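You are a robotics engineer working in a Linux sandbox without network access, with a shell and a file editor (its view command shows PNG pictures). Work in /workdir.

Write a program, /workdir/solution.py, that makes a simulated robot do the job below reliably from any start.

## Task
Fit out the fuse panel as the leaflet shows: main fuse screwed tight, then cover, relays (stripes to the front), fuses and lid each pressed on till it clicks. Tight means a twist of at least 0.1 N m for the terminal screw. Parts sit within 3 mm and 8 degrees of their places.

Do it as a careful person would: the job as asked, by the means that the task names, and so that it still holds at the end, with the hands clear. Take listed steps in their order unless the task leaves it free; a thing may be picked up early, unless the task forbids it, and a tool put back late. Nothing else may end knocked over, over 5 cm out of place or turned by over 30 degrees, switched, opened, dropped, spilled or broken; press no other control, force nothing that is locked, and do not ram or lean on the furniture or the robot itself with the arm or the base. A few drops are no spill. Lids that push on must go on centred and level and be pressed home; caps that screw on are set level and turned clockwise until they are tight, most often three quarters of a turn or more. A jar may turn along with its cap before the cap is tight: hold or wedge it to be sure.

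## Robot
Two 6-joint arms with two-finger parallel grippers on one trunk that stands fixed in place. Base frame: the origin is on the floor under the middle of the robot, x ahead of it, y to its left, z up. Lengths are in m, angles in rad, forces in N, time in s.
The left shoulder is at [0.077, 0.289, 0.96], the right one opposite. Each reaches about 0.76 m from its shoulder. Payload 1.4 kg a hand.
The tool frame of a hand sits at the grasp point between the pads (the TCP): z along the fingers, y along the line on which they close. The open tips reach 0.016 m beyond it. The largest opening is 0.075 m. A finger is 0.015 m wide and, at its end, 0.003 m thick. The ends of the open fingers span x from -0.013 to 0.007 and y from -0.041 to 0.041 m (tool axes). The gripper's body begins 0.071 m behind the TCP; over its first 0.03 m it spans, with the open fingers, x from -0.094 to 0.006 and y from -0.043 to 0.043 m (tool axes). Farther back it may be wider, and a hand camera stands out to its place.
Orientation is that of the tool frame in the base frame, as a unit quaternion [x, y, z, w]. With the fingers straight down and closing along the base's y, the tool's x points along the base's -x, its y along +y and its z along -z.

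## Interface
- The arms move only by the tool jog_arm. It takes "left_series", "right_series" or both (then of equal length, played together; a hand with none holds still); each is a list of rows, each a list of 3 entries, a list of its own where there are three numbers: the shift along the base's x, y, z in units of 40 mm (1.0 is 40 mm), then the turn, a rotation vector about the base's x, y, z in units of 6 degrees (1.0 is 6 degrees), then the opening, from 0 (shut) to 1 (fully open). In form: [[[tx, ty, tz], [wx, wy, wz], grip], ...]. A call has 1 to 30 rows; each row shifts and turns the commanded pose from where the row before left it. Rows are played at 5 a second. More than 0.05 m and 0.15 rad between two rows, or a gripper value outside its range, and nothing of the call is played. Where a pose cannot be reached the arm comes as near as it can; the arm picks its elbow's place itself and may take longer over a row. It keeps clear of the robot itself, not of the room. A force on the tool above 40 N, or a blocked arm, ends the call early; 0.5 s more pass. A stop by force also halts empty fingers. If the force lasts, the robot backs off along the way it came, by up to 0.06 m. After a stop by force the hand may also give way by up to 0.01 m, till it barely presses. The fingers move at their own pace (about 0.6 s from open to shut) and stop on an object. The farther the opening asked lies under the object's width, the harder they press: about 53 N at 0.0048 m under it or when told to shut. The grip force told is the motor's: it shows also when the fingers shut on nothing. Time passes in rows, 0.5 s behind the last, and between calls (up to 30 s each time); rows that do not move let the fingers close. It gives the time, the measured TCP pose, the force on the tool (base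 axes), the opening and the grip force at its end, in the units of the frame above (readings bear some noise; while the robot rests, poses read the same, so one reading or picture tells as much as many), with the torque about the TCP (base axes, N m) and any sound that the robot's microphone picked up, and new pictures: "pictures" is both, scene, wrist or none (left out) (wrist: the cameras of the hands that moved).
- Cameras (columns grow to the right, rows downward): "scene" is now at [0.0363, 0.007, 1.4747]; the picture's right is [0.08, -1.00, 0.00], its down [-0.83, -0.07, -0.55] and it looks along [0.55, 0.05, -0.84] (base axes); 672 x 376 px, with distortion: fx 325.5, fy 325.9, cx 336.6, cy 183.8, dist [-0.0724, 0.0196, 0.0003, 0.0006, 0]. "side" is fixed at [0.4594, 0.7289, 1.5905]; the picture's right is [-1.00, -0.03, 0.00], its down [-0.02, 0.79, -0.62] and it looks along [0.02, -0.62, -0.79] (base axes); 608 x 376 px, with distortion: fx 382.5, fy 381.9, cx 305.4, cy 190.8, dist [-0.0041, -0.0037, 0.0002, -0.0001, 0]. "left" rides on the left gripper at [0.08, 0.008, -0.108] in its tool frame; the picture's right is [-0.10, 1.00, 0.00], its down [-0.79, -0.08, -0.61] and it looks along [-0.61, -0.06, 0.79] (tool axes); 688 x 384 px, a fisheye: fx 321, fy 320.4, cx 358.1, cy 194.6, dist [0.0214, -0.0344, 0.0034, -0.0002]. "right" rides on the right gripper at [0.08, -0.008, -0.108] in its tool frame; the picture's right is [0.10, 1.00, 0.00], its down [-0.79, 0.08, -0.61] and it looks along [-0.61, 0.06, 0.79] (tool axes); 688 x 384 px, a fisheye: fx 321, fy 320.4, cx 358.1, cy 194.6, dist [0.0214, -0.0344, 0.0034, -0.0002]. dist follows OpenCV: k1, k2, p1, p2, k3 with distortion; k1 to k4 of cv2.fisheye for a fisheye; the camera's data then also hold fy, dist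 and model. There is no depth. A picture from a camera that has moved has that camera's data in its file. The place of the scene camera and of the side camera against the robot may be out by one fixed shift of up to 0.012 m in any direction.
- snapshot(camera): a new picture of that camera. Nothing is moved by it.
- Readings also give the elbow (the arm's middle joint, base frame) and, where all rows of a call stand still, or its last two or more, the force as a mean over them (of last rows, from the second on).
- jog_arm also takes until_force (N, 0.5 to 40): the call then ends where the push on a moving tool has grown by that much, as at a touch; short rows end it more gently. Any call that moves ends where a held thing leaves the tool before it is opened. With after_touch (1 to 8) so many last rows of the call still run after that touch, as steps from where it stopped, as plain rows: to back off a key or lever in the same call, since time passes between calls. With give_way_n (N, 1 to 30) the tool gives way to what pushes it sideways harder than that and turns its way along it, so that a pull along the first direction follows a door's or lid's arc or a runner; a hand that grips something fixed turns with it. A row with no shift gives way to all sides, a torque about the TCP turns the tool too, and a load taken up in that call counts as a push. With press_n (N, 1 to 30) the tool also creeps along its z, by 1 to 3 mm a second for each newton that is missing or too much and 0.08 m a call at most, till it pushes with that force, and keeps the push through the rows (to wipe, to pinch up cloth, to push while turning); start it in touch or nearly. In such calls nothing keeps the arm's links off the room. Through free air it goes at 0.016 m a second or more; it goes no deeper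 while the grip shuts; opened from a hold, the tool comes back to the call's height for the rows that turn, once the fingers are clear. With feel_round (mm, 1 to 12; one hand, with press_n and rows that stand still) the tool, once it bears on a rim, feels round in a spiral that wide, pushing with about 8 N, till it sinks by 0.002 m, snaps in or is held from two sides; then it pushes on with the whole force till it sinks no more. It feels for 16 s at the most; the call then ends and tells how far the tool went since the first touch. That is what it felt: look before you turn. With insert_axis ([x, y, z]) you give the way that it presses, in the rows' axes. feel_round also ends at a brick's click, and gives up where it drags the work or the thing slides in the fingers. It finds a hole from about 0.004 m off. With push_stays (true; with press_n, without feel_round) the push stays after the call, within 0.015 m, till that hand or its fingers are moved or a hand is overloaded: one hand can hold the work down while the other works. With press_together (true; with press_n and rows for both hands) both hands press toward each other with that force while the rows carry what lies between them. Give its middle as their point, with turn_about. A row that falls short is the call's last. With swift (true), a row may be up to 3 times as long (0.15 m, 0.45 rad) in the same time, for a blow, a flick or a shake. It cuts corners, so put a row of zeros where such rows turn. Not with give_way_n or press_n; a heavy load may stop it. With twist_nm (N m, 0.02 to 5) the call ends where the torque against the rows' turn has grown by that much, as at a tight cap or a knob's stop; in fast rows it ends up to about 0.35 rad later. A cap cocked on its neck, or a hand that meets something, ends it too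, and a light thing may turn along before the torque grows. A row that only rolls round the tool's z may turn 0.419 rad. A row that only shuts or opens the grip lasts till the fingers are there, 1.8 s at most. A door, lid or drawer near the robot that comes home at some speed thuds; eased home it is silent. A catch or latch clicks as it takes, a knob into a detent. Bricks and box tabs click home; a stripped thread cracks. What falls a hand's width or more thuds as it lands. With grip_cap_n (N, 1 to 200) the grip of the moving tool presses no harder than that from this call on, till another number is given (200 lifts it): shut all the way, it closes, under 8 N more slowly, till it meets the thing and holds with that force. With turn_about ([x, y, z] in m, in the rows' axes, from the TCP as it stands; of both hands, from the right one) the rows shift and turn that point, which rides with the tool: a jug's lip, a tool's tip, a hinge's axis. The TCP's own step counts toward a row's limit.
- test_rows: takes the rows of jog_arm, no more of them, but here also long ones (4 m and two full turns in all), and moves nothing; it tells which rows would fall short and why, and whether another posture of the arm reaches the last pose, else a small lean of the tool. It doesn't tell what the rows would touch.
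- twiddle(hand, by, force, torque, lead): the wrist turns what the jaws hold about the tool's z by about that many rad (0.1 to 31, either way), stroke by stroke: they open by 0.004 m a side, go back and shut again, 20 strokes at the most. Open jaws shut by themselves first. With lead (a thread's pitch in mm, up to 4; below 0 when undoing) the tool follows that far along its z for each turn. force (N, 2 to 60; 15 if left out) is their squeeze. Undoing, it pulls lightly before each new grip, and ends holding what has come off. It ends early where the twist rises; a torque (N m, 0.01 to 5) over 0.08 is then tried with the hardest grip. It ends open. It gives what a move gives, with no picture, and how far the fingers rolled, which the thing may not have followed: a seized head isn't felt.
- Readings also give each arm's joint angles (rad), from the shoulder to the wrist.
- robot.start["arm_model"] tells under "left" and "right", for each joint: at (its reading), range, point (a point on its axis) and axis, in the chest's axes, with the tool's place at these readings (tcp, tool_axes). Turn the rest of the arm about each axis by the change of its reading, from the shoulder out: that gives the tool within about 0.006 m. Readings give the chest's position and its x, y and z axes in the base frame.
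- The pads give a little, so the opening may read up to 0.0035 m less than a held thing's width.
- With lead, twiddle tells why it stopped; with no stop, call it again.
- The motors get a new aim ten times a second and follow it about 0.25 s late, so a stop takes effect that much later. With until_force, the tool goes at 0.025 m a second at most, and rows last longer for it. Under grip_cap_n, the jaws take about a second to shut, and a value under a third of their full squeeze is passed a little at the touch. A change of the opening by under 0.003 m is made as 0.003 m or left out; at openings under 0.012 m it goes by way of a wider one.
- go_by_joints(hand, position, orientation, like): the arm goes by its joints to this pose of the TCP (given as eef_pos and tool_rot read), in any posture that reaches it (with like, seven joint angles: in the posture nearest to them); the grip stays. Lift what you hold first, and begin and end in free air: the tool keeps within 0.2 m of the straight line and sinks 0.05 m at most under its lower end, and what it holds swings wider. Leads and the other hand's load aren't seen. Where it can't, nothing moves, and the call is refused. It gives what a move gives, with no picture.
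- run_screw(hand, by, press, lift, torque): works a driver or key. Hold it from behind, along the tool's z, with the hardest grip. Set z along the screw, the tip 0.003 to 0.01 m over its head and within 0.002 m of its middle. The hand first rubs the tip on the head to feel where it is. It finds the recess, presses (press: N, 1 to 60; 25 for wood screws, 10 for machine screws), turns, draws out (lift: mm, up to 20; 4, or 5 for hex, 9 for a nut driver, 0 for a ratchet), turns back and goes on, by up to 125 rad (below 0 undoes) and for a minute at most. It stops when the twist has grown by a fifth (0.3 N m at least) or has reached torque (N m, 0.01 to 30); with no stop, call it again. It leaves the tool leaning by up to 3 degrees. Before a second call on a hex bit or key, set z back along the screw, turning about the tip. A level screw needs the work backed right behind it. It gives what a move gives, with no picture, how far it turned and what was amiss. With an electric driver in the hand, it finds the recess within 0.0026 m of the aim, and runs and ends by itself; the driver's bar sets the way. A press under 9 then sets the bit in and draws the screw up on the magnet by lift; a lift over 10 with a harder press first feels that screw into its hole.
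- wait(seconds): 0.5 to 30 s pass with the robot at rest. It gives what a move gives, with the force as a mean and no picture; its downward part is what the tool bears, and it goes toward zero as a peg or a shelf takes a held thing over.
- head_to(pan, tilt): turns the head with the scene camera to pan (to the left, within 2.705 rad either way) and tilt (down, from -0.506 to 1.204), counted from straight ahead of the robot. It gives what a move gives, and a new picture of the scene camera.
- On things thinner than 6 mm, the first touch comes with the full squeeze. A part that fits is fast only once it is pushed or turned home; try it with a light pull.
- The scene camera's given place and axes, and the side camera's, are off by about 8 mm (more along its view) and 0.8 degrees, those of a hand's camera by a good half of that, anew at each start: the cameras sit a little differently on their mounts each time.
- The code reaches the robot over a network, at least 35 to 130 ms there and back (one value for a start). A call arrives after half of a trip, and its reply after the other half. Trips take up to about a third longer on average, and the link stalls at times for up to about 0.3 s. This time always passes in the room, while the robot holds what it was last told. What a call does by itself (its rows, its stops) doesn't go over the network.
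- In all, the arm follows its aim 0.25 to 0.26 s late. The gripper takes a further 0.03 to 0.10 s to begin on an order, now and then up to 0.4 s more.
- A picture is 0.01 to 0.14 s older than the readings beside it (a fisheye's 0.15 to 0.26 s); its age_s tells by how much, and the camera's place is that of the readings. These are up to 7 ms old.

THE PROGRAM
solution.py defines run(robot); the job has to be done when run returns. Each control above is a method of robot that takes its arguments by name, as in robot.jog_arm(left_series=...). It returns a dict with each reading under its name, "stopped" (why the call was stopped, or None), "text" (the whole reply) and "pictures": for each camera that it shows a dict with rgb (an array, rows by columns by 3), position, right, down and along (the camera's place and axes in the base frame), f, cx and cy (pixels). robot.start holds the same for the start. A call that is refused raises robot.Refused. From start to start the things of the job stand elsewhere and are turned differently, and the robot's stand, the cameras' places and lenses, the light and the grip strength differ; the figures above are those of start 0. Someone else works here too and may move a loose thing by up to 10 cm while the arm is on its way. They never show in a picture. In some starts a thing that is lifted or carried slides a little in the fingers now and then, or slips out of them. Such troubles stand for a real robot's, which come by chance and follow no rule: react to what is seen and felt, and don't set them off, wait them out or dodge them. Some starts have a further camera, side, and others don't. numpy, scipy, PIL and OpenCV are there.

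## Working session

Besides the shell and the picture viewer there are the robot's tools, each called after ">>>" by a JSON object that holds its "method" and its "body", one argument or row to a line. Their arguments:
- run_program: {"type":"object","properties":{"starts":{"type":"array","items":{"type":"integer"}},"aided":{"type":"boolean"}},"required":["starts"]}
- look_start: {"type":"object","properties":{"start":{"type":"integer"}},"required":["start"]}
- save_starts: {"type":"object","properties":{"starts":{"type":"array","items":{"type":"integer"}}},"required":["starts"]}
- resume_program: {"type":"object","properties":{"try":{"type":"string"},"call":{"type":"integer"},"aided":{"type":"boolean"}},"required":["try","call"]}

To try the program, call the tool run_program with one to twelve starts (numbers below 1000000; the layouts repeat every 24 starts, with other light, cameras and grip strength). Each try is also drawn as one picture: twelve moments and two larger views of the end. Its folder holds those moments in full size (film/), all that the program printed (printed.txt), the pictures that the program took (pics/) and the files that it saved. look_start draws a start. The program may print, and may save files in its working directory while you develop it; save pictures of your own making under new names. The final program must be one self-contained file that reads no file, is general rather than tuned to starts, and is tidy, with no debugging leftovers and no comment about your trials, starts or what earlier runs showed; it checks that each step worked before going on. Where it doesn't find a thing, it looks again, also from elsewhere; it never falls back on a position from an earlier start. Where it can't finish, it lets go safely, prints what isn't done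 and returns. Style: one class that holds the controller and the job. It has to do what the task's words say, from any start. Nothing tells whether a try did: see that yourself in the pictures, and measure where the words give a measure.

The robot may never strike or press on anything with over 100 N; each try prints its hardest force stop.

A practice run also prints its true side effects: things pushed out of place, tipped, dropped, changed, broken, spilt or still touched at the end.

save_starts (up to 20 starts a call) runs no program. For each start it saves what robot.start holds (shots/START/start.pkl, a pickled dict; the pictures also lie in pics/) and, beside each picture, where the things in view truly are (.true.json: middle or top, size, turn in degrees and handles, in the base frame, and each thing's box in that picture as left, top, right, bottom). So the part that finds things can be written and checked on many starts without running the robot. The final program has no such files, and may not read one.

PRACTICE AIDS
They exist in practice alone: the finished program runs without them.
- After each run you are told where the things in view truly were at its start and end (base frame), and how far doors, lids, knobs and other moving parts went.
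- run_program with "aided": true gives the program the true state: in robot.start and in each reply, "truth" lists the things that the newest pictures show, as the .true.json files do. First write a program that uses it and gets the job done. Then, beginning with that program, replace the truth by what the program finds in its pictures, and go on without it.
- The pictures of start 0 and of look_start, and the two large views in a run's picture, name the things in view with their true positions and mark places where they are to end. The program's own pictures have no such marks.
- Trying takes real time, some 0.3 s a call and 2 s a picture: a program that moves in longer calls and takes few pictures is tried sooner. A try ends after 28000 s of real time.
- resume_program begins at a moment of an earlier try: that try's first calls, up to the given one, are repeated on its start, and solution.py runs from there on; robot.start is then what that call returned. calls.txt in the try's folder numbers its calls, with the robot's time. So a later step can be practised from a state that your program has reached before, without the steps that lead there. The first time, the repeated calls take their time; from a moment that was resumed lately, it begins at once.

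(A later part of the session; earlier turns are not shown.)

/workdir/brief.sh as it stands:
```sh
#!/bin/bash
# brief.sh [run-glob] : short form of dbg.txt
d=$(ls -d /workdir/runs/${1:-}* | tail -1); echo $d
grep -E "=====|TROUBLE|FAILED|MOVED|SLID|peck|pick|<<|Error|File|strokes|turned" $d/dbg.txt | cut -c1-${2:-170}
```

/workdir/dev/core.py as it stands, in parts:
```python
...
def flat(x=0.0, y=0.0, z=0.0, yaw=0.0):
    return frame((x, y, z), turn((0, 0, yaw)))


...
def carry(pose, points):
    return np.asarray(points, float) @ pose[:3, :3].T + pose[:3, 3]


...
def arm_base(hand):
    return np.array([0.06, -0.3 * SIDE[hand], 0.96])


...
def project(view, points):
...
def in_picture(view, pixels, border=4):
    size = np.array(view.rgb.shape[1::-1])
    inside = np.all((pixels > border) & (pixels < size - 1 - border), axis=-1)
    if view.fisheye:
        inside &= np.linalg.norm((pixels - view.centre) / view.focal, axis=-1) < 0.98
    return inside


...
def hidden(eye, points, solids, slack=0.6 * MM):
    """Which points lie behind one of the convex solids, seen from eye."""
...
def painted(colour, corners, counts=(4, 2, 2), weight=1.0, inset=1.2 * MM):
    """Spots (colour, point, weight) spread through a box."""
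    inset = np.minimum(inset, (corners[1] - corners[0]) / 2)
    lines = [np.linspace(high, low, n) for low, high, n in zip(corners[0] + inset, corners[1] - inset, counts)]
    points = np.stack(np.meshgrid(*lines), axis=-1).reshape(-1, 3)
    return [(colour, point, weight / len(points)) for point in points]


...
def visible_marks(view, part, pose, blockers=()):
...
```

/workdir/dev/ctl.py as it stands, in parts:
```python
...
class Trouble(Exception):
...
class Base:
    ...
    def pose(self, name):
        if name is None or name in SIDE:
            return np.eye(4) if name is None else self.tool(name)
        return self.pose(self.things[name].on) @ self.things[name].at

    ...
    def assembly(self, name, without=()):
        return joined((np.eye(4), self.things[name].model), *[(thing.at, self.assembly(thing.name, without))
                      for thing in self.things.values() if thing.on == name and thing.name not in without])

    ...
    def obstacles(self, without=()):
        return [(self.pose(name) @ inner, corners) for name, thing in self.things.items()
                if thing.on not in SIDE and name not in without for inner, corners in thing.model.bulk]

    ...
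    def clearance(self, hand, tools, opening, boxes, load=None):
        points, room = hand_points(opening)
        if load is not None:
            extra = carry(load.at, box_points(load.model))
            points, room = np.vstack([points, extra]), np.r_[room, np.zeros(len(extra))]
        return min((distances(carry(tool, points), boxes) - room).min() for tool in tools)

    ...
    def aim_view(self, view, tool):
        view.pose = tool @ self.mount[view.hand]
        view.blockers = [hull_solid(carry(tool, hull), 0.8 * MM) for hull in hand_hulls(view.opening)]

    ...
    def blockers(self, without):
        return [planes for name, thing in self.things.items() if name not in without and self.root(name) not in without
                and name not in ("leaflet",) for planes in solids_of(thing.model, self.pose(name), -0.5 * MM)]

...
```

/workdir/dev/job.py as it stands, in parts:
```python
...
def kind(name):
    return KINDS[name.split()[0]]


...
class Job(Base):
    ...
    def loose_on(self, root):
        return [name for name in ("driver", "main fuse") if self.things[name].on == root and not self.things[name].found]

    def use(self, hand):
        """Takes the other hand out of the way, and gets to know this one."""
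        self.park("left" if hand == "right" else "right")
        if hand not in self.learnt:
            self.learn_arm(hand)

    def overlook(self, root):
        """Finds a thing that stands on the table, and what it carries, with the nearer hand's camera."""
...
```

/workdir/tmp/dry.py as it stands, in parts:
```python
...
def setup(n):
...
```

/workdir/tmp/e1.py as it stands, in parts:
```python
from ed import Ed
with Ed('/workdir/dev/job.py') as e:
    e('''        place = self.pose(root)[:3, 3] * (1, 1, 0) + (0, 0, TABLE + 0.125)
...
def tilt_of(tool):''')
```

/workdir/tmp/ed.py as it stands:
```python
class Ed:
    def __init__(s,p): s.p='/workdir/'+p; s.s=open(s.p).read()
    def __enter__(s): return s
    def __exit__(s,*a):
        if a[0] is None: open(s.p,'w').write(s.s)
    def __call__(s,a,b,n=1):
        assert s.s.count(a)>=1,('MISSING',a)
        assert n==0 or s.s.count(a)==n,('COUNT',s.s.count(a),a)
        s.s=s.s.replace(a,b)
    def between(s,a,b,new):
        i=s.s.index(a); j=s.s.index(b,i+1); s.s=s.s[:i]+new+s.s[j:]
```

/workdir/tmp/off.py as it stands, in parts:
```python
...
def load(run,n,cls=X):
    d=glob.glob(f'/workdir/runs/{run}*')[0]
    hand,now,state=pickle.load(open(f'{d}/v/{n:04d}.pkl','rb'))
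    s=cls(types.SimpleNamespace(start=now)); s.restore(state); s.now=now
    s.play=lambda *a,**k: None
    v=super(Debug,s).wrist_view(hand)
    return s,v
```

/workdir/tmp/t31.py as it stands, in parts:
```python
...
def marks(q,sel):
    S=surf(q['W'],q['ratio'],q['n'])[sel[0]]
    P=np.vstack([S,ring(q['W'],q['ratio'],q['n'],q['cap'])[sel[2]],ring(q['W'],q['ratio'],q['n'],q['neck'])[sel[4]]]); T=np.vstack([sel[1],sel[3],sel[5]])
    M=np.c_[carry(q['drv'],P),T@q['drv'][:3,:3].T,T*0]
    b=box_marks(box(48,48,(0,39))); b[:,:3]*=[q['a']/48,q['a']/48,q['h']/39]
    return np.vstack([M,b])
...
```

```bash
cd /workdir/tmp && sed -i "s#/workdir/dev/job.py#dev/job.py#" e1.py && python e1.py && cat > dry2.py <<'E'
from dry import *
s0,v0=load('052',11)
import copy
for n in range(24):
    s,miss=setup(n); out=[]
    for root in ('tray','stand','cover','relay rack','fuse rack','lid'):
        got=[]
        def travel(hand,goal,look=False): got.append((hand,goal)); raise Trouble('x')
        s.travel=travel; s.use=lambda h:None
        try: s.overlook(root)
        except Trouble: pass
        hand,goal=got[0]
        v=copy.copy(v0); v.hand=hand; v.opening=0.04; s.aim_view(v,goal)
        part=s.assembly(root,s.loose_on(root)); P=carry(s.pose(root),part.marks[:,:3])
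        inpic=in_picture(v,project(v,P)).mean()
        m=len(visible_marks(v,part,s.pose(root),s.blockers([root])))
        out.append(f'{root[:5]} t{tilt_of(goal)/DEG:.0f} {inpic:.2f} {m:3d} c{s.clearance(hand,[goal],0.075,s.obstacles())*1e3:.0f}')
    print(n,' | '.join(out))
E
python dry2.py
```

```text
0 tray t25 1.00 423 c86 | stand t20 1.00 316 c29 | cover t10 1.00 150 c80 | relay t10 1.00 634 c55 | fuse  t10 1.00 892 c60 | lid t25 1.00 366 c53
1 tray t30 1.00 453 c78 | stand t10 1.00 300 c19 | cover t25 1.00 150 c60 | relay t10 1.00 678 c55 | fuse  t10 1.00 884 c60 | lid t30 1.00 385 c61
2 tray t20 1.00 463 c82 | stand t10 1.00 258 c22 | cover t30 1.00 150 c88 | relay t10 0.99 735 c55 | fuse  t10 1.00 913 c60 | lid t20 0.98 355 c49
3 tray t10 1.00 485 c74 | stand t10 1.00 283 c21 | cover t20 1.00 124 c81 | relay t10 1.00 715 c55 | fuse  t10 1.00 871 c60 | lid t15 0.99 359 c44
4 tray t30 1.00 446 c60 | stand t10 1.00 250 c21 | cover t25 1.00 150 c83 | relay t10 0.99 667 c55 | fuse  t10 1.00 866 c60 | lid t25 0.97 354 c53
5 tray t20 1.00 480 c81 | stand t10 1.00 285 c19 | cover t30 1.00 115 c73 | relay t10 0.99 666 c55 | fuse  t10 1.00 867 c60 | lid t25 1.00 367 c51
6 tray t20 1.00 496 c83 | stand t10 1.00 298 c19 | cover t20 1.00 114 c20 | relay t10 0.99 741 c55 | fuse  t10 1.00 909 c60 | lid t10 0.96 355 c44
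7 tray t25 1.00 477 c60 | stand t10 1.00 285 c19 | cover t30 1.00 150 c80 | relay t10 0.98 737 c56 | fuse  t10 1.00 891 c60 | lid t25 0.95 357 c50
8 tray t10 1.00 492 c80 | stand t10 1.00 293 c19 | cover t10 1.00 150 c56 | relay t10 1.00 716 c55 | fuse  t10 1.00 896 c60 | lid t10 0.92 339 c44
9 tray t20 1.00 478 c81 | stand t10 1.00 250 c22 | cover t30 1.00 150 c64 | relay t10 0.99 667 c55 | fuse  t10 1.00 892 c60 | lid t20 0.95 356 c46
10 tray t15 1.00 490 c80 | stand t10 1.00 255 c22 | cover t15 1.00 150 c51 | relay t10 0.99 740 c55 | fuse  t10 1.00 887 c60 | lid t10 0.96 357 c43
11 tray t15 1.00 463 c80 | stand t10 1.00 266 c19 | cover t25 1.00 150 c53 | relay t10 0.98 743 c56 | fuse  t10 0.99 857 c60 | lid t15 0.99 358 c46
12 tray t25 1.00 427 c87 | stand t10 1.00 254 c21 | cover t15 1.00 150 c54 | relay t10 0.99 668 c55 | fuse  t10 1.00 892 c60 | lid t20 0.92 342 c47
13 tray t30 1.00 435 c97 | stand t15 1.00 294 c23 | cover t25 1.00 150 c11 | relay t10 1.00 626 c55 | fuse  t10 0.97 897 c60 | lid t25 0.97 354 c53
14 tray t20 1.00 483 c81 | stand t10 1.00 258 c22 | cover t30 1.00 124 c63 | relay t10 0.99 740 c55 | fuse  t10 0.98 849 c60 | lid t25 0.99 360 c54
15 tray t20 1.00 452 c81 | stand t10 1.00 256 c21 | cover t30 1.00 150 c67 | relay t10 0.99 703 c55 | fuse  t10 1.00 909 c60 | lid t25 1.00 365 c52
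16 tray t15 1.00 463 c80 | stand t10 1.00 300 c19 | cover t10 1.00 150 c78 | relay t10 1.00 640 c55 | fuse  t10 1.00 913 c60 | lid t10 1.00 372 c43
17 tray t15 1.00 446 c72 | stand t10 1.00 260 c20 | cover t15 1.00 120 c41 | relay t10 0.99 666 c55 | fuse  t10 1.00 883 c60 | lid t30 0.94 351 c57
18 tray t15 1.00 492 c81 | stand t10 1.00 257 c20 | cover t30 1.00 118 c86 | relay t10 0.98 742 c56 | fuse  t10 1.00 914 c60 | lid t10 1.00 374 c44
19 tray t30 1.00 461 c68 | stand t10 1.00 255 c22 | cover t30 1.00 150 c67 | relay t10 0.99 744 c55 | fuse  t10 1.00 874 c60 | lid t30 0.92 343 c54
20 tray t20 1.00 474 c62 | stand t10 1.00 252 c21 | cover t10 1.00 150 c41 | relay t10 0.98 736 c56 | fuse  t10 1.00 865 c60 | lid t20 0.99 359 c47
21 tray t10 1.00 458 c73 | stand t10 1.00 299 c19 | cover t10 1.00 150 c67 | relay t10 1.00 659 c55 | fuse  t10 1.00 880 c60 | lid t10 1.00 373 c44
22 tray t15 1.00 460 c80 | stand t10 1.00 300 c19 | cover t10 1.00 150 c43 | relay t10 1.00 641 c55 | fuse  t10 0.99 832 c60 | lid t25 0.93 348 c51
23 tray t15 1.00 450 c79 | stand t10 1.00 259 c20 | cover t30 1.00 150 c74 | relay t10 0.98 736 c56 | fuse  t10 1.00 873 c60 | lid t20 1.00 365 c48
```

```bash
cd /workdir/tmp && cat > e1.py <<'E'
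from ed import Ed
with Ed('dev/job.py') as e:
    e('''        self.use(hand)
        away = middle - arm_base(hand)''','''        self.use(hand)
        away, self.grip[hand] = middle - arm_base(hand), 1.0''')
    e('range(21, 45, 3)','range(19, 45, 3)')
E
python e1.py && cat > dry3.py <<'E'
from dry import *
s0,v0=load('052',11)
import copy
for n in range(24):
    s,miss=setup(n); out=[]
    for root in ('tray','stand','cover','relay rack','fuse rack','lid'):
        got=[]
        def travel(hand,goal,look=False): got.append((hand,goal)); raise Trouble('x')
        s.travel=travel; s.use=lambda h:None
        try: s.overlook(root)
        except Trouble: pass
        hand,goal=got[0]
        part=s.assembly(root,s.loose_on(root)); P=carry(s.pose(root),part.marks[:,:3]); r=[]
        for dx in (-0.015,0,0.015):
            v=copy.copy(v0); v.hand=hand; v.opening=0.075; s.aim_view(v,flat(dx)@goal)
            inpic=in_picture(v,project(v,P)).mean(); hid=0
            if 'rack' in root:
                for t in s.things.values():
                    if t.on==root:
                        Q=carry(s.pose(t.name),[p for _,p,_ in painted(None,box(22,22 if 'relay' in root else 5,(kind(t.name).top/MM,)*2),(5,5,1),inset=0)])
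                        hid=max(hid,(hidden(v.pose[:3,3],Q,v.blockers)|~in_picture(v,project(v,Q))).mean())
            r.append(f'{inpic:.2f}'+(f'H{hid:.1f}' if hid else ''))
        out.append(f'{root[:5]} '+' '.join(r))
    print(n,' | '.join(out))
E
python dry3.py
```

```text
0 tray 1.00 1.00 1.00 | stand 1.00 1.00 1.00 | cover 1.00 1.00 1.00 | relay 1.00 0.99 0.93 | fuse  1.00H0.3 1.00H0.1 0.96 | lid 1.00 0.96 0.92
1 tray 1.00 1.00 1.00 | stand 1.00 1.00 1.00 | cover 1.00 1.00 1.00 | relay 1.00 0.98 0.93 | fuse  1.00 0.99 0.95 | lid 1.00 0.96 0.92
2 tray 1.00 1.00 1.00 | stand 1.00 1.00 1.00 | cover 1.00 1.00 1.00 | relay 1.00H0.0 0.96 0.91 | fuse  1.00H0.8 1.00H0.1 0.96 | lid 1.00 0.94 0.87
3 tray 1.00 0.98 0.93 | stand 1.00 1.00 1.00 | cover 1.00 1.00 1.00 | relay 1.00 1.00 0.93 | fuse  1.00H0.1 0.99 0.95 | lid 1.00 0.96 0.86
4 tray 1.00 1.00 0.99 | stand 1.00 1.00 1.00 | cover 1.00 1.00 1.00 | relay 1.00H0.1 0.97 0.93 | fuse  1.00H0.4 0.99 0.95 | lid 0.99 0.94 0.88
5 tray 1.00 1.00 0.98 | stand 1.00 1.00 1.00 | cover 1.00 1.00 1.00 | relay 1.00 0.97 0.92 | fuse  1.00H0.2 0.98 0.95 | lid 1.00 0.96 0.92
6 tray 1.00 0.99 0.96 | stand 1.00 1.00 1.00 | cover 1.00 1.00 1.00 | relay 0.99 0.96 0.91 | fuse  1.00H0.1 1.00 0.95 | lid 1.00 0.90 0.85
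7 tray 1.00 1.00 0.99 | stand 1.00 1.00 1.00 | cover 1.00 1.00 1.00 | relay 0.99 0.96 0.90 | fuse  1.00H0.2 1.00 0.96 | lid 0.97 0.92 0.86
8 tray 1.00 0.99 0.94 | stand 1.00 1.00 1.00 | cover 1.00 1.00 1.00 | relay 1.00 1.00 0.93 | fuse  1.00H0.6 0.99 0.95 | lid 0.95 0.88 0.84
9 tray 1.00 1.00 0.99 | stand 1.00 1.00 1.00 | cover 1.00 1.00 1.00 | relay 1.00H0.1 0.97 0.93 | fuse  1.00H0.1 1.00 0.96 | lid 0.98 0.93 0.87
10 tray 1.00 1.00 0.96 | stand 1.00 1.00 1.00 | cover 1.00 1.00 1.00 | relay 0.99H0.0 0.96 0.91 | fuse  1.00H0.2 1.00H0.2 0.95 | lid 1.00 0.93 0.85
11 tray 1.00 1.00 1.00 | stand 1.00 1.00 1.00 | cover 1.00 1.00 1.00 | relay 0.99 0.96 0.91 | fuse  1.00H0.1 0.98 0.95 | lid 1.00 0.96 0.86
12 tray 1.00 1.00 1.00 | stand 1.00 1.00 1.00 | cover 1.00 1.00 1.00 | relay 1.00H0.1 0.97 0.92 | fuse  1.00H0.2 1.00 0.96 | lid 0.94 0.88 0.85
13 tray 1.00 1.00 1.00 | stand 1.00 1.00 1.00 | cover 1.00 1.00 1.00 | relay 1.00 0.98 0.93 | fuse  0.98 0.96 0.90H0.4 | lid 1.00 0.94 0.88
14 tray 1.00 1.00 0.97 | stand 1.00 1.00 1.00 | cover 1.00 1.00 1.00 | relay 0.99H0.0 0.96 0.92 | fuse  0.99 0.97 0.92H0.1 | lid 1.00 0.95 0.90
15 tray 1.00 1.00 0.98 | stand 1.00 1.00 1.00 | cover 1.00 1.00 1.00 | relay 1.00H0.1 0.96 0.92 | fuse  1.00H0.0 1.00 0.95 | lid 1.00 0.97 0.94
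16 tray 1.00 1.00 1.00 | stand 1.00 1.00 1.00 | cover 1.00 1.00 1.00 | relay 1.00 0.99 0.93 | fuse  1.00H0.3 1.00H0.1 0.96 | lid 1.00 0.97 0.87
17 tray 1.00 1.00 0.99 | stand 1.00 1.00 1.00 | cover 1.00 1.00 1.00 | relay 1.00H0.1 0.97 0.93 | fuse  1.00 0.99 0.95 | lid 0.94 0.90 0.86
18 tray 1.00 0.99 0.95 | stand 1.00 1.00 1.00 | cover 1.00 1.00 1.00 | relay 0.99 0.96 0.91 | fuse  1.00H0.5 1.00H0.0 0.96 | lid 1.00 0.97 0.88
19 tray 1.00 1.00 1.00 | stand 1.00 1.00 1.00 | cover 1.00 1.00 1.00 | relay 0.99H0.0 0.96 0.91 | fuse  1.00H0.1 1.00 0.95 | lid 0.93 0.89 0.86
20 tray 1.00 1.00 0.99 | stand 1.00 1.00 1.00 | cover 1.00 1.00 1.00 | relay 0.99 0.96 0.91 | fuse  1.00H0.5 0.99 0.95 | lid 1.00 0.96 0.88
21 tray 1.00 1.00 1.00 | stand 1.00 1.00 1.00 | cover 1.00 1.00 1.00 | relay 1.00 1.00 0.92 | fuse  1.00H0.1 1.00 0.96 | lid 1.00 0.96 0.86
22 tray 1.00 1.00 1.00 | stand 1.00 1.00 1.00 | cover 1.00 1.00 1.00 | relay 1.00 0.99 0.93 | fuse  0.99 0.97 0.93 | lid 0.94 0.89 0.85
23 tray 1.00 1.00 1.00 | stand 1.00 1.00 1.00 | cover 1.00 1.00 1.00 | relay 0.99 0.96 0.91 | fuse  1.00H0.1 0.99 0.95 | lid 1.00 0.96 0.91
```

>>> {"method": "run_program", "body": {
  "starts": [51]
}}

```text
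start 51: the program ran to its end; ended at 1138 s after 487 calls; force stops 0; side effects: none; picture: runs/053_start51/film.png
truly, at the start (base frame, m): main fuse middle [0.572, -0.172, 0.761], turned -133.0 degrees; green fuse middle [0.446, 0.337, 0.771], turned -103.0 degrees; yellow fuse middle [0.407, 0.383, 0.771], turned -103.0 degrees; red fuse middle [0.383, 0.278, 0.771], turned -103.0 degrees; orange fuse middle [0.438, 0.302, 0.771], turned -103.0 degrees; blue fuse middle [0.399, 0.348, 0.771], turned -103.0 degrees; orange fuse middle [0.454, 0.373, 0.771], turned -103.0 degrees; yellow fuse middle [0.43, 0.267, 0.771], turned -103.0 degrees; green fuse middle [0.391, 0.313, 0.771], turned -103.0 degrees; blue relay middle [0.42, -0.234, 0.773], turned -168.0 degrees; white relay middle [0.356, -0.186, 0.773], turned -78.0 degrees; white relay middle [0.407, -0.175, 0.773], turned -78.0 degrees; brown relay middle [0.369, -0.245, 0.773], turned 12.0 degrees; terminal screw middle [0.512, -0.226, 0.76], turned -122.0 degrees; terminal cover middle [0.64, -0.38, 0.755], turned -180.0 degrees; fuse panel lid middle [0.587, 0.348, 0.772], turned -96.0 degrees
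truly, at the end (base frame, m): main fuse middle [0.515, -0.103, 0.787], turned -90.0 degrees; green fuse middle [0.539, 0.122, 0.775], turned -90.0 degrees; yellow fuse middle [0.491, 0.06, 0.775], turned -90.0 degrees; red fuse middle [0.539, 0.06, 0.775], turned -90.0 degrees; orange fuse middle [0.491, 0.091, 0.775], turned -90.0 degrees; blue fuse middle [0.491, 0.122, 0.775], turned -90.0 degrees; orange fuse middle [0.539, 0.029, 0.775], turned -90.0 degrees; yellow fuse middle [0.539, 0.091, 0.775], turned -90.0 degrees; green fuse middle [0.491, 0.029, 0.775], turned -90.0 degrees; blue relay middle [0.539, -0.014, 0.778], turned -90.0 degrees; white relay middle [0.491, -0.014, 0.778], turned -90.0 degrees; white relay middle [0.539, -0.06, 0.778], turned -90.0 degrees; brown relay middle [0.491, -0.06, 0.778], turned -90.0 degrees; terminal cover middle [0.515, -0.103, 0.785], turned -90.0 degrees; fuse panel lid middle [0.579, 0.352, 0.772], turned -92.0 degrees; stubby screwdriver middle [0.493, -0.363, 0.794], turned -58.0 degrees
laying the main fuse: the main fuse does not go into its place
laying the main fuse: the main fuse does not go into its place
tightening screw 0: the screw 0 does not get tight
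the lid: the lid has left the fingers
the lid: the lid is lost
the lid: the lid is lost
```

```bash
cd /workdir && ./brief.sh | cut -c1-150
```

```text
/workdir/runs/053_start51
[0] ===== 0 finding the parts 0.00 cpu 0.65
[7] ===== 1 laying the main fuse 14.70 cpu 4.19
[12] pick main fuse right tilt 25.00 heading -33.23 margin 0.57
[14] MOVED main fuse [4.41 7.62 0.06] -8.33
[14] pick main fuse right tilt 25.00 heading -41.56 margin 0.51
[21] SLID [-0.15  0.27 -7.78] [ 0.02 -0.00 -0.04]
[23] peck [0.00 0.00] [0.00 0.00] [ 0.33 -0.08  4.23] 
[24] peck [-1.00  0.00] [-0.23  0.05] [-0.80 -0.69  4.13] 
[25] peck [1.25 0.00] [-0.37  0.54] [2.27 0.77 3.90] 
[26] peck [-1.75  0.00] [-1.09 -0.00] [-1.18 -0.85  3.78] 
[27] peck [ 2.00 -0.25] [-1.48  0.59] [1.88 0.98 3.77] 
[28] peck [-0.75  0.25] [-1.40 -0.27] [-0.65 -0.30  3.93] 
[31] peck [1.25 0.00] [0.00 0.00] [1.44 0.24 3.84] 
[32] peck [-2.50  0.00] [-0.13 -0.17] [-0.60 -1.63  3.93] 
[33] peck [0.50 0.75] [-1.13  0.83] [ 0.81 -0.99  4.01] 
[34] peck [2.75 0.00] [-1.35  1.83] [ 3.77 -0.39  2.50] 
[35] peck [-1.75  0.00] [-2.06  2.10] [-0.67  0.48  4.01] 
[36] peck [-3.25  0.00] [-2.82  1.77] [-3.68 -0.26  3.90] 
[37] TROUBLE laying the main fuse the main fuse does not go into its place 
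[41] peck [0.00 0.00] [0.00 0.00] [ 0.09 -1.76  4.10] 
[42] peck [-1.00  0.00] [-0.06  1.00] [-1.25 -1.85  3.98] 
[43] peck [1.00 0.00] [0.11 2.00] [ 0.14 -0.10  4.05] 
[44] peck [-1.75  0.00] [0.72 2.07] [0.06 1.06 4.02] 
[45] peck [1.75 0.00] [-0.28  1.33] [1.12 1.28 4.02] 
[46] peck [-0.75  0.00] [0.16 0.43] [-0.03  0.10  4.04] 
[49] peck [1.00 0.00] [0.00 0.00] [ 1.71 -0.17  4.08] 
[50] peck [-2.50  0.00] [-0.50  0.12] [-1.42 -0.48  4.17] 
[51] peck [2.75 0.00] [-1.26  0.46] [1.69 0.91 4.11] 
[52] peck [-0.50 -0.75] [-0.51 -0.18] [-0.05 -0.37  4.22] 
[53] peck [-1.25  0.75] [-0.83 -0.45] [-0.54 -0.47  4.11] 
[54] peck [ 0.75 -0.75] [-1.33  0.41] [-0.49 -0.15  4.07] 
[55] TROUBLE laying the main fuse the main fuse does not go into its place 
[62] peck [0.00 0.00] [0.00 0.00] [-1.16 -1.24 -3.53] 
[68] pick main fuse right tilt 25.00 heading -37.34 margin 0.43
[76] peck [0.00 0.00] [0.00 0.00] [0.43 1.31 7.60] 
[77] peck [0.00 0.00] [-0.30 -0.92] [-1.39 -0.32  0.95] 
[80] ===== 2 starting screw 0 181.20 cpu 31.45
[80] pick screw 0 right tilt 20.00 heading -31.35 margin 0.61
[91] peck [0.00 0.00] [0.00 0.00] [ 0.08  0.04 -0.05] 
[95] ===== 3 starting screw 1 207.90 cpu 35.96
[95] pick screw 1 right tilt 15.00 heading -31.27 margin 0.58
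[104] peck [0.00 0.00] [0.00 0.00] [ 0.95  0.12 -0.98] 
[108] ===== 4 tightening screw 0 230.90 cpu 40.03
[109] pick driver right tilt 30.00 heading -54.50 margin 0.74
[114] strokes 128.00 from 70.74
[123] turned 98.00 twist -0.0174 -5.16
[126] turned 98.00 twist 0.0288 -0.17
[130] turned 98.00 twist 0.0105 -0.81
[135] turned 98.00 twist 0.0333 -7.47
[139] turned 98.00 twist 0.0062 -1.60
[141] turned 98.00 twist 0.0336 -2.90
[143] turned 98.00 twist 0.0266 -2.79
[145] turned 98.00 twist -0.0125 -2.57
[147] turned 98.00 twist 0.0348 -2.25
[149] turned 98.00 twist 0.0076 -2.59
[151] turned 98.00 twist 0.0536 -2.52
[153] turned 98.00 twist 0.0402 -2.48
[155] turned 98.00 twist -0.0033 -1.87
[157] turned 98.00 twist 0.0214 -2.73
[159] turned 98.00 twist 0.0125 -2.43
[161] turned 98.00 twist 0.0105 -2.20
[163] turned 98.00 twist 0.0118 -2.70
[165] turned 98.00 twist 0.0223 -2.75
[167] turned 98.00 twist 0.0061 -2.16
[169] turned 98.00 twist -0.0174 -3.08
[171] turned 98.00 twist -0.0077 -2.68
[173] turned 98.00 twist 0.0240 -2.88
[175] turned 98.00 twist 0.0086 -3.13
[177] turned 98.00 twist -0.0188 -2.74
[179]    << jog_arm 465.00 stopped in row 12 (right hand): the torque grew by the amount asked; the commanded pose is now the measured one stopped in 
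[179] turned 53.15 twist -0.0382 -2.10
[187] turned 98.00 twist 0.0181 -2.94
[189] turned 98.00 twist 0.0251 -3.61
[191]    << jog_arm 494.60 stopped in row 9 (right hand): the torque grew by the amount asked; the commanded pose is now the measured one stopped in r
[191] turned 39.79 twist -0.0093 -2.62
[196] TROUBLE tightening screw 0 the screw 0 does not get tight 
[196] strokes 128.00 from 70.74
[202] turned 98.00 twist -0.0055 -3.10
[204]    << jog_arm 526.40 stopped in row 12 (right hand): the torque grew by the amount asked; the commanded pose is now the measured one stopped in 
[204] turned 56.89 twist -0.0228 -2.33
[211] ===== 5 tightening screw 1 535.40 cpu 77.77
[211] strokes 128.00 from 73.06
[217] turned 98.00 twist 0.0632 -3.35
[219] turned 98.00 twist 0.0155 -2.67
[221] turned 98.00 twist 0.0162 -3.37
[223] turned 98.00 twist 0.0434 -2.63
[225] turned 98.00 twist 0.0208 -2.72
[227] turned 98.00 twist -0.0103 -2.59
[229] turned 98.00 twist -0.0127 -1.81
[231] turned 98.00 twist -0.0059 -2.17
[233] turned 98.00 twist 0.0261 -2.36
[235] turned 98.00 twist 0.0065 -2.02
[237] turned 98.00 twist -0.0119 -2.19
[239] turned 98.00 twist -0.0034 -2.07
[241] turned 98.00 twist 0.0345 -3.05
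[243] turned 98.00 twist 0.0191 -3.02
[245] turned 98.00 twist 0.0127 -2.42
[247] turned 98.00 twist 0.0561 -3.08
[249] turned 98.00 twist 0.0251 -3.15
[251] turned 98.00 twist 0.0334 -3.11
[253] turned 98.00 twist 0.0486 -3.19
[255] turned 98.00 twist 0.0302 -3.83
[257] turned 98.00 twist 0.0206 -3.65
[259] turned 98.00 twist 0.0019 -3.72
[261] turned 98.00 twist 0.0113 -3.47
[263] turned 98.00 twist 0.29 -3.76
[264] ===== 6 putting the screwdriver back 713.20 cpu 90.09
[268] peck [0.00 0.00] [0.00 0.00] [ 1.11 -0.29 28.81] 
[271] ===== 7 the cover 726.40 cpu 91.45
[272] pick cover right tilt 50.00 heading -59.28 margin 0.54
[274] MOVED cover [44.22 60.21  0.00] -3.94
[274] pick cover right tilt 53.00 heading -43.22 margin 0.46
[285] pick cover right tilt 30.00 heading 24.79 margin 0.47
[293] peck [0.00 0.00] [0.00 0.00] [ 1.39 -0.48 12.11] 
[297]    << jog_arm 790.90  heard: snap
[300] ===== 8 a blue relay 794.00 cpu 108.43
[301] pick relay 01 left tilt 50.00 heading -78.06 margin 0.59
[314] peck [0.00 0.00] [0.00 0.00] [0.70 0.34 7.71] 
[318]    << jog_arm 839.10  heard: snap
[321] ===== 9 a white relay 842.30 cpu 116.33
[321] pick relay 00 right tilt 25.00 heading 11.97 margin 0.87
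[330] peck [0.00 0.00] [0.00 0.00] [-0.28 -0.10  7.48] 
[333]    << jog_arm 869.10  heard: snap
[336] ===== 10 a white relay 872.00 cpu 119.93
[336] pick relay 10 right tilt 20.00 heading 12.20 margin 0.74
[344] peck [0.00 0.00] [0.00 0.00] [-0.34  0.20  7.74] 
[348]    << jog_arm 893.00  heard: snap
[351] ===== 11 a brown relay 895.80 cpu 122.03
[351] pick relay 11 right tilt 15.00 heading 102.19 margin 0.44
[359] peck [0.00 0.00] [0.00 0.00] [ 0.30 -0.01  6.67] 
[361]    << jog_arm 918.40  heard: snap
[364] ===== 12 a green fuse 921.40 cpu 125.08
[366] pick fuse 01 left tilt 15.00 heading -13.04 margin 0.88
[374] peck [0.00 0.00] [0.00 0.00] [-0.15  0.35  9.12] 
[377]    << jog_arm 948.30  heard: snap
[380] ===== 13 a yellow fuse 951.10 cpu 128.81
[380] pick fuse 03 left tilt 20.00 heading -12.98 margin 0.91
[388] peck [0.00 0.00] [0.00 0.00] [-0.29 -0.30  8.71] 
[391]    << jog_arm 970.10  heard: snap
[394] ===== 14 a red fuse 973.20 cpu 131.15
[394] pick fuse 13 left tilt 20.00 heading -13.20 margin 0.70
[402] peck [0.00 0.00] [0.00 0.00] [-0.72  0.07  9.26] 
[405]    << jog_arm 994.10  heard: snap
[408] ===== 15 a orange fuse 997.00 cpu 134.01
[408] pick fuse 00 left tilt 25.00 heading -13.24 margin 0.97
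[416] peck [0.00 0.00] [0.00 0.00] [-0.42  0.11  6.19] 
[418]    << jog_arm 1018.10  heard: snap
[421] ===== 16 a blue fuse 1021.00 cpu 137.17
[421] pick fuse 11 left tilt 15.00 heading -13.07 margin 0.89
[429] peck [0.00 0.00] [0.00 0.00] [0.08 0.86 9.82] 
[431]    << jog_arm 1040.60  heard: snap
[434] ===== 17 a orange fuse 1043.50 cpu 139.38
[434] pick fuse 02 left tilt 15.00 heading -13.15 margin 0.91
[442] peck [0.00 0.00] [0.00 0.00] [-0.82  0.54  7.07] 
[444]    << jog_arm 1061.10  heard: snap
[447] ===== 18 a yellow fuse 1064.00 cpu 141.29
[447] pick fuse 10 left tilt 15.00 heading -13.09 margin 0.90
[455] peck [0.00 0.00] [0.00 0.00] [-0.47  1.08 12.41] 
[456] peck [0.00 0.00] [ 0.33 -0.76] [-0.09 -0.49  8.54] 
[458]    << jog_arm 1086.90  heard: snap
[461] ===== 19 a green fuse 1089.60 cpu 144.05
[461] pick fuse 12 left tilt 15.00 heading -13.21 margin 0.84
[469] peck [0.00 0.00] [0.00 0.00] [ 1.64  0.69 12.84] 
[470] peck [0.00 0.00] [-1.00 -0.48] [ 1.02  1.28 12.47] 
[471] peck [-0.75  0.00] [-1.72 -1.38] [-0.65  0.17  6.86] 
[473]    << jog_arm 1114.50  heard: snap
[476] ===== 20 the lid 1117.20 cpu 147.15
[477] pick lid left tilt 25.00 heading -6.42 margin 0.78
[483]    << jog_arm 1130.90 stopped in row 4 (left hand): the held thing left the tool; the commanded pose is now the measured one stopped in row 4 (l
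[484] TROUBLE the lid the lid has left the fingers 
[486] TROUBLE the lid the lid is lost 
[487] TROUBLE the lid the lid is lost 
  File "solution.py", line 24, in run
  File "/workdir/dev/job.py", line 739, in run
  File "solution.py", line 18, in attempt
  File "/workdir/dev/job.py", line 719, in attempt
  File "solution.py", line 10, in recover
```

```bash
cd /workdir && awk -F'[][]' '$2>=12 && $2<=80' runs/053_start51/dbg.txt | grep -vE "shift|travel room|survey|off seat" | cut -c1-190 | head -150
```

```text
[12] locate tray 0.48 132 [-10.05  -9.72  -1.62] [-0.01  0.07  3.67]
[12] fit main fuse 0.40 73 [-0.92  0.24 -0.01 -0.01 -0.20 -0.86]
[12] fit main fuse 0.28 51 [ 3.51 15.85  0.57 -0.02  0.12  0.85]
[12] fit main fuse 0.25 45 [ 4.35 14.35  0.54 -0.05  0.57  8.48]
[12] fit main fuse 0.31 57 [  3.08  15.91   0.63  -0.04   0.24 -11.35]
[12] pick main fuse right tilt 25.00 heading -33.23 margin 0.57
[13] locate tray 0.50 129 [-2.13 -4.77  0.49] [-0.06 -0.12  0.12]
[14] locate tray 0.49 130 [-2.28 -5.04  0.46] [-0.10 -0.09  0.16]
[14] fit main fuse 0.23 32 [-0.90  0.04 -0.15 -0.01  1.50 -0.51]
[14] fit main fuse 0.61 99 [-1.34 14.13  0.20  0.01 -2.37 -8.14]
[14] fit main fuse 0.22 30 [ 0.40 13.22 -0.02 -0.05  2.46  8.35]
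[14] fit main fuse 0.62 103 [-1.12 14.19  0.07 -0.03 -3.20 -8.50]
[14] MOVED main fuse [4.41 7.62 0.06] -8.33
[14] pick main fuse right tilt 25.00 heading -41.56 margin 0.51
[15] locate tray 0.74 214 [-3.08 -4.13  0.92] [-0.02 -0.00  0.06]
[16] locate tray 0.74 212 [-3.11 -4.17  0.84] [-0.02  0.02  0.05]
[16] fit main fuse 0.31 48 [-0.65 -1.14  0.13 -0.02 -3.31 -1.50]
[16] fit main fuse 0.47 65 [ 5.81  5.07  0.15 -0.09  3.60 -0.69]
[16] fit main fuse 0.26 40 [ 5.77  5.21  0.24 -0.03  3.47  6.45]
[16] fit main fuse 0.26 41 [ 5.51  5.24  0.23 -0.02  3.26 -9.21]
[17] locate tray 0.74 211 [ 1.05 -1.83  0.21] [-0.04 -0.04 -0.08]
[17] fit main fuse 0.53 71 [ 0.36  0.23 -0.18 -0.00  0.11 -0.21]
[17] fit main fuse 0.51 69 [ 0.49  0.28 -0.29  0.00  0.04 -0.26]
[17] fit main fuse 0.27 41 [-0.09  0.31 -0.05 -0.01  0.07  6.69]
[17] fit main fuse 0.36 54 [ 0.31  0.17 -0.10 -0.06  0.14 -5.99]
[19] shut t 45.70 tip [  63.27 -187.22   -5.18] F [-2.31 -0.58  0.29] M [ 0.01  0.01 -0.02] open 18.00 55.90
[19] hold main fuse [0.60 0.42 0.61] [ 0.04 -0.23 -0.36]
[21] locate panel 0.93 389 [-0.29 -0.26 -0.24] [-0.07  0.09  0.10]
[21] fit main fuse 0.44 46 [ 0.02 -0.08  0.44 -0.01 -0.01  0.01]
[21] fit main fuse 0.42 43 [-0.01 -0.52  0.52 -0.02 -0.00  0.04]
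[21] fit main fuse 0.44 44 [ 0.05 -0.76  6.04 -0.02 -0.00  0.04]
[21] fit main fuse 0.59 66 [-0.13  0.21 -7.34  0.01 -0.01 -0.02]
[21] SLID [-0.15  0.27 -7.78] [ 0.02 -0.00 -0.04]
[22] locate panel 0.90 375 [ 1.11 -1.51  0.25] [-0.01  0.02 -0.16]
[22] fit main fuse 0.51 57 [-0.01 -0.15  0.04 -0.01  0.01 -0.00]
[22] fit main fuse 0.56 65 [-0.13 -0.20 -1.75 -0.00 -0.02 -0.00]
[23] locate panel 0.90 368 [-0.50 -1.09 -2.45] [-0.19  0.15 -0.09]
[23] peck [0.00 0.00] [0.00 0.00] [ 0.33 -0.08  4.23] 
[24] locate panel 0.92 385 [-0.21 -1.75 -2.49] [-0.20  0.15 -0.11]
[24] peck [-1.00  0.00] [-0.23  0.05] [-0.80 -0.69  4.13] 
[25] locate panel 0.91 375 [-0.61 -0.97 -2.07] [-0.14  0.14 -0.07]
[25] peck [1.25 0.00] [-0.37  0.54] [2.27 0.77 3.90] 
[26] locate panel 0.89 370 [-1.26 -0.38 -1.91] [-0.08  0.17  0.11]
[26] peck [-1.75  0.00] [-1.09 -0.00] [-1.18 -0.85  3.78] 
[27] locate panel 0.92 381 [-0.30 -0.57 -1.94] [-0.17  0.12 -0.06]
[27] peck [ 2.00 -0.25] [-1.48  0.59] [1.88 0.98 3.77] 
[28] locate panel 0.92 376 [-1.27  0.11 -2.02] [-0.20  0.15  0.08]
[28] peck [-0.75  0.25] [-1.40 -0.27] [-0.65 -0.30  3.93] 
[30] locate panel 0.91 380 [ 0.97 -1.51 -0.21] [-0.05  0.07 -0.21]
[30] fit main fuse 0.48 53 [-0.03 -0.04  0.18  0.00  0.01 -0.01]
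[30] fit main fuse 0.50 57 [-0.09 -0.09 -1.51  0.01 -0.01 -0.01]
[30] fit main fuse 0.45 49 [ 0.01 -0.16  3.51 -0.00 -0.01  0.03]
[30] fit main fuse 0.50 57 [-0.09 -0.09 -1.51  0.01 -0.01 -0.01]
[31] locate panel 0.90 373 [ 0.23 -1.50 -1.72] [-0.08  0.12 -0.16]
[31] peck [1.25 0.00] [0.00 0.00] [1.44 0.24 3.84] 
[32] locate panel 0.92 381 [-0.37 -0.81 -1.86] [-0.09  0.13  0.03]
[32] peck [-2.50  0.00] [-0.13 -0.17] [-0.60 -1.63  3.93] 
[33] locate panel 0.89 366 [-0.80 -0.48 -2.61] [-0.26  0.20 -0.05]
[33] peck [0.50 0.75] [-1.13  0.83] [ 0.81 -0.99  4.01] 
[34] locate panel 0.91 361 [-1.16  0.38 -1.30] [-0.09  0.14  0.04]
[34] peck [2.75 0.00] [-1.35  1.83] [ 3.77 -0.39  2.50] 
[35] locate panel 0.92 380 [-1.10  0.08 -1.82] [-0.17  0.14  0.06]
[35] peck [-1.75  0.00] [-2.06  2.10] [-0.67  0.48  4.01] 
[36] locate panel 0.92 384 [-1.08 -0.12 -2.01] [-0.14  0.09  0.05]
[36] peck [-3.25  0.00] [-2.82  1.77] [-3.68 -0.26  3.90] 
[37] TROUBLE laying the main fuse the main fuse does not go into its place 
[39] locate panel 0.93 396 [ 0.64 -1.32  0.06] [-0.04  0.07 -0.11]
[39] fit main fuse 0.49 54 [-0.03  0.05  0.10  0.01  0.01 -0.02]
[39] fit main fuse 0.52 59 [-0.06  0.42 -1.56  0.02 -0.00  0.01]
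[39] fit main fuse 0.45 50 [ 0.12 -0.22  3.17 -0.01 -0.00  0.04]
[39] fit main fuse 0.52 59 [-0.05  0.42 -1.56  0.02 -0.00  0.01]
[40] locate panel 0.94 372 [ 0.22 -0.86 -0.26] [-0.03  0.03 -0.04]
[40] fit main fuse 0.51 57 [-0.02 -0.03  0.11  0.01  0.02  0.00]
[40] fit main fuse 0.58 65 [-0.05 -0.18 -1.65 -0.00 -0.00  0.01]
[41] locate panel 0.93 385 [-0.77 -0.83 -2.52] [-0.18  0.19  0.00]
[41] peck [0.00 0.00] [0.00 0.00] [ 0.09 -1.76  4.10] 
[42] locate panel 0.90 376 [-1.27  0.24 -2.02] [-0.05  0.14  0.08]
[42] peck [-1.00  0.00] [-0.06  1.00] [-1.25 -1.85  3.98] 
[43] locate panel 0.91 369 [-1.40  0.12 -2.26] [-0.16  0.17  0.07]
[43] peck [1.00 0.00] [0.11 2.00] [ 0.14 -0.10  4.05] 
[44] locate panel 0.90 371 [-1.12 -0.50 -2.32] [-0.24  0.14  0.05]
[44] peck [-1.75  0.00] [0.72 2.07] [0.06 1.06 4.02] 
[45] locate panel 0.91 376 [-0.69 -0.51 -2.29] [-0.15  0.16 -0.08]
[45] peck [1.75 0.00] [-0.28  1.33] [1.12 1.28 4.02] 
[46] locate panel 0.90 369 [-0.41 -1.15 -2.12] [-0.11  0.14 -0.01]
[46] peck [-0.75  0.00] [0.16 0.43] [-0.03  0.10  4.04] 
[48] locate panel 0.91 364 [ 0.56 -0.19 -0.05] [ 0.01  0.00 -0.12]
[48] fit main fuse 0.49 54 [-0.04 -0.04  0.03  0.00  0.02  0.01]
[48] fit main fuse 0.51 58 [-0.05 -0.16 -1.64 -0.00  0.00  0.01]
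[48] fit main fuse 0.45 50 [ 0.01 -0.12  3.04 -0.01  0.00  0.02]
[48] fit main fuse 0.51 58 [-0.05 -0.16 -1.64 -0.00  0.00  0.01]
[49] locate panel 0.89 360 [-0.68 -0.95 -2.19] [-0.10  0.14  0.02]
[49] peck [1.00 0.00] [0.00 0.00] [ 1.71 -0.17  4.08] 
[50] locate panel 0.90 371 [-1.32  0.65 -1.98] [-0.07  0.14  0.04]
[50] peck [-2.50  0.00] [-0.50  0.12] [-1.42 -0.48  4.17] 
[51] locate panel 0.90 369 [-0.66 -0.20 -1.92] [-0.06  0.14 -0.07]
[51] peck [2.75 0.00] [-1.26  0.46] [1.69 0.91 4.11] 
[52] locate panel 0.88 369 [-0.23 -1.50 -2.36] [-0.17  0.15 -0.11]
[52] peck [-0.50 -0.75] [-0.51 -0.18] [-0.05 -0.37  4.22] 
[53] locate panel 0.93 373 [-1.68  0.31 -1.99] [-0.13  0.15  0.10]
[53] peck [-1.25  0.75] [-0.83 -0.45] [-0.54 -0.47  4.11] 
[54] locate panel 0.92 378 [-1.08 -0.14 -1.96] [-0.10  0.18 -0.02]
[54] peck [ 0.75 -0.75] [-1.33  0.41] [-0.49 -0.15  4.07] 
[55] TROUBLE laying the main fuse the main fuse does not go into its place 
[59] locate tray 0.66 216 [-3.52 -4.02  1.02] [-0.03  0.03  0.21]
[60] locate tray 0.66 214 [-3.63 -3.79  1.22] [-0.05  0.03  0.29]
[60] fit main fuse 0.54 60 [-0.05  0.11  0.16  0.02  0.02 -0.03]
[60] fit main fuse 0.51 58 [-0.09 -0.07 -2.22  0.00 -0.02 -0.01]
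[60] fit main fuse 0.45 48 [-0.01  0.03  6.80 -0.01  0.03  0.02]
[60] fit main fuse 0.51 58 [-0.09 -0.06 -2.22  0.00 -0.02 -0.01]
[61] locate tray 0.71 203 [-0.12  0.15  0.98] [ 0.02  0.00 -0.06]
[61] fit main fuse 0.50 55 [-0.04  0.22  0.01  0.01  0.01 -0.01]
[61] fit main fuse 0.52 59 [-0.14  0.21 -2.29  0.01 -0.02 -0.01]
[61] fit main fuse 0.42 45 [ 0.05  0.14  6.58  0.01  0.01 -0.01]
[61] fit main fuse 0.52 59 [-0.14  0.21 -2.29  0.01 -0.02 -0.01]
[62] locate tray 0.74 199 [-0.93  0.54  0.51] [0.02 0.05 0.40]
[62] peck [0.00 0.00] [0.00 0.00] [-1.16 -1.24 -3.53] 
[68] locate tray 0.66 209 [ 1.69 -0.05 -0.83] [0.04 0.03 0.72]
[68] fit main fuse 0.51 92 [ 0.17 -1.16 -0.13  0.08 -0.56  3.80]
[68] fit main fuse 0.47 87 [-5.05  1.33  0.23 -0.03 -2.87 -3.93]
[68] fit main fuse 0.40 74 [-5.50  1.05  0.06 -0.01 -3.45  6.29]
[68] fit main fuse 0.39 75 [-4.54  3.96  0.26 -0.02 -1.36 -8.67]
[68] pick main fuse right tilt 25.00 heading -37.34 margin 0.43
[69] locate tray 0.70 195 [-2.18  1.32  0.35] [-0.02 -0.03 -0.48]
[69] fit main fuse 0.55 88 [-1.76  0.32 -0.09 -0.00  0.42 -3.42]
[69] fit main fuse 0.68 110 [-7.38  0.69 -0.27 -0.00 -1.65 -3.81]
[69] fit main fuse 0.28 45 [-7.65  1.74 -0.39  0.05 -0.22  8.09]
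[69] fit main fuse 0.68 110 [-7.31  0.70 -0.32 -0.03 -1.74 -3.87]
[70] locate tray 0.81 216 [ 0.19 -0.07  0.74] [-0.07 -0.04  0.01]
[70] fit main fuse 0.75 101 [-0.39  0.32 -0.45  0.04 -1.32 -0.43]
[70] fit main fuse 0.54 69 [ 1.16  0.23 -0.43  0.02  4.64  0.43]
[70] fit main fuse 0.35 51 [ 0.76  1.29 -0.08 -0.14  4.05  9.93]
[70] fit main fuse 0.34 50 [ 0.92  1.28 -0.20  0.04  3.99 -5.34]
[72] shut t 166.70 tip [  55.44 -179.14   -5.13] F [-2.09 -0.72  0.24] M [0.00 0.01 0.01] open 17.70 56.20
[72] hold main fuse [-0.95  0.53  0.34] [0.31 0.02 0.29]
[74] locate panel 0.95 391 [-1.13  1.34 -0.10] [0.02 0.10 0.23]
[74] fit main fuse 0.69 74 [-0.05 -0.55 -0.37 -0.04 -0.03  0.05]
[74] fit main fuse 0.72 78 [-0.03 -0.57 -0.40 -0.03 -0.02  0.03]
[75] locate panel 0.93 372 [-0.50  0.64 -0.32] [-0.01  0.03  0.08]
[75] fit main fuse 0.63 69 [ 0.01  0.39  0.01  0.03 -0.01 -0.08]
[75] fit main fuse 0.62 68 [-0.02  0.45  0.04  0.02 -0.01 -0.06]
[76] locate panel 0.92 374 [-0.58 -1.78 -2.58] [-0.21  0.16 -0.00]
[76] peck [0.00 0.00] [0.00 0.00] [0.43 1.31 7.60] 
[77] locate panel 0.93 386 [-0.80 -0.35 -1.92] [-0.16  0.12  0.04]
[77] peck [0.00 0.00] [-0.30 -0.92] [-1.39 -0.32  0.95] 
[80] locate panel 0.95 403 [-0.36  1.16  0.47] [-0.03 -0.04  0.07]
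[80] fit main fuse 0.67 74 [ 0.69 -0.13 -0.59  0.98 -1.24  0.03]
[80] LAID [ 0.69 -0.13 -0.59] [ 0.98 -1.24  0.03] 0.67
[80] ===== 2 starting screw 0 181.20 cpu 31.45
[80] CHECKPOINT s2 call 80 t 181.20 real 529.17
```

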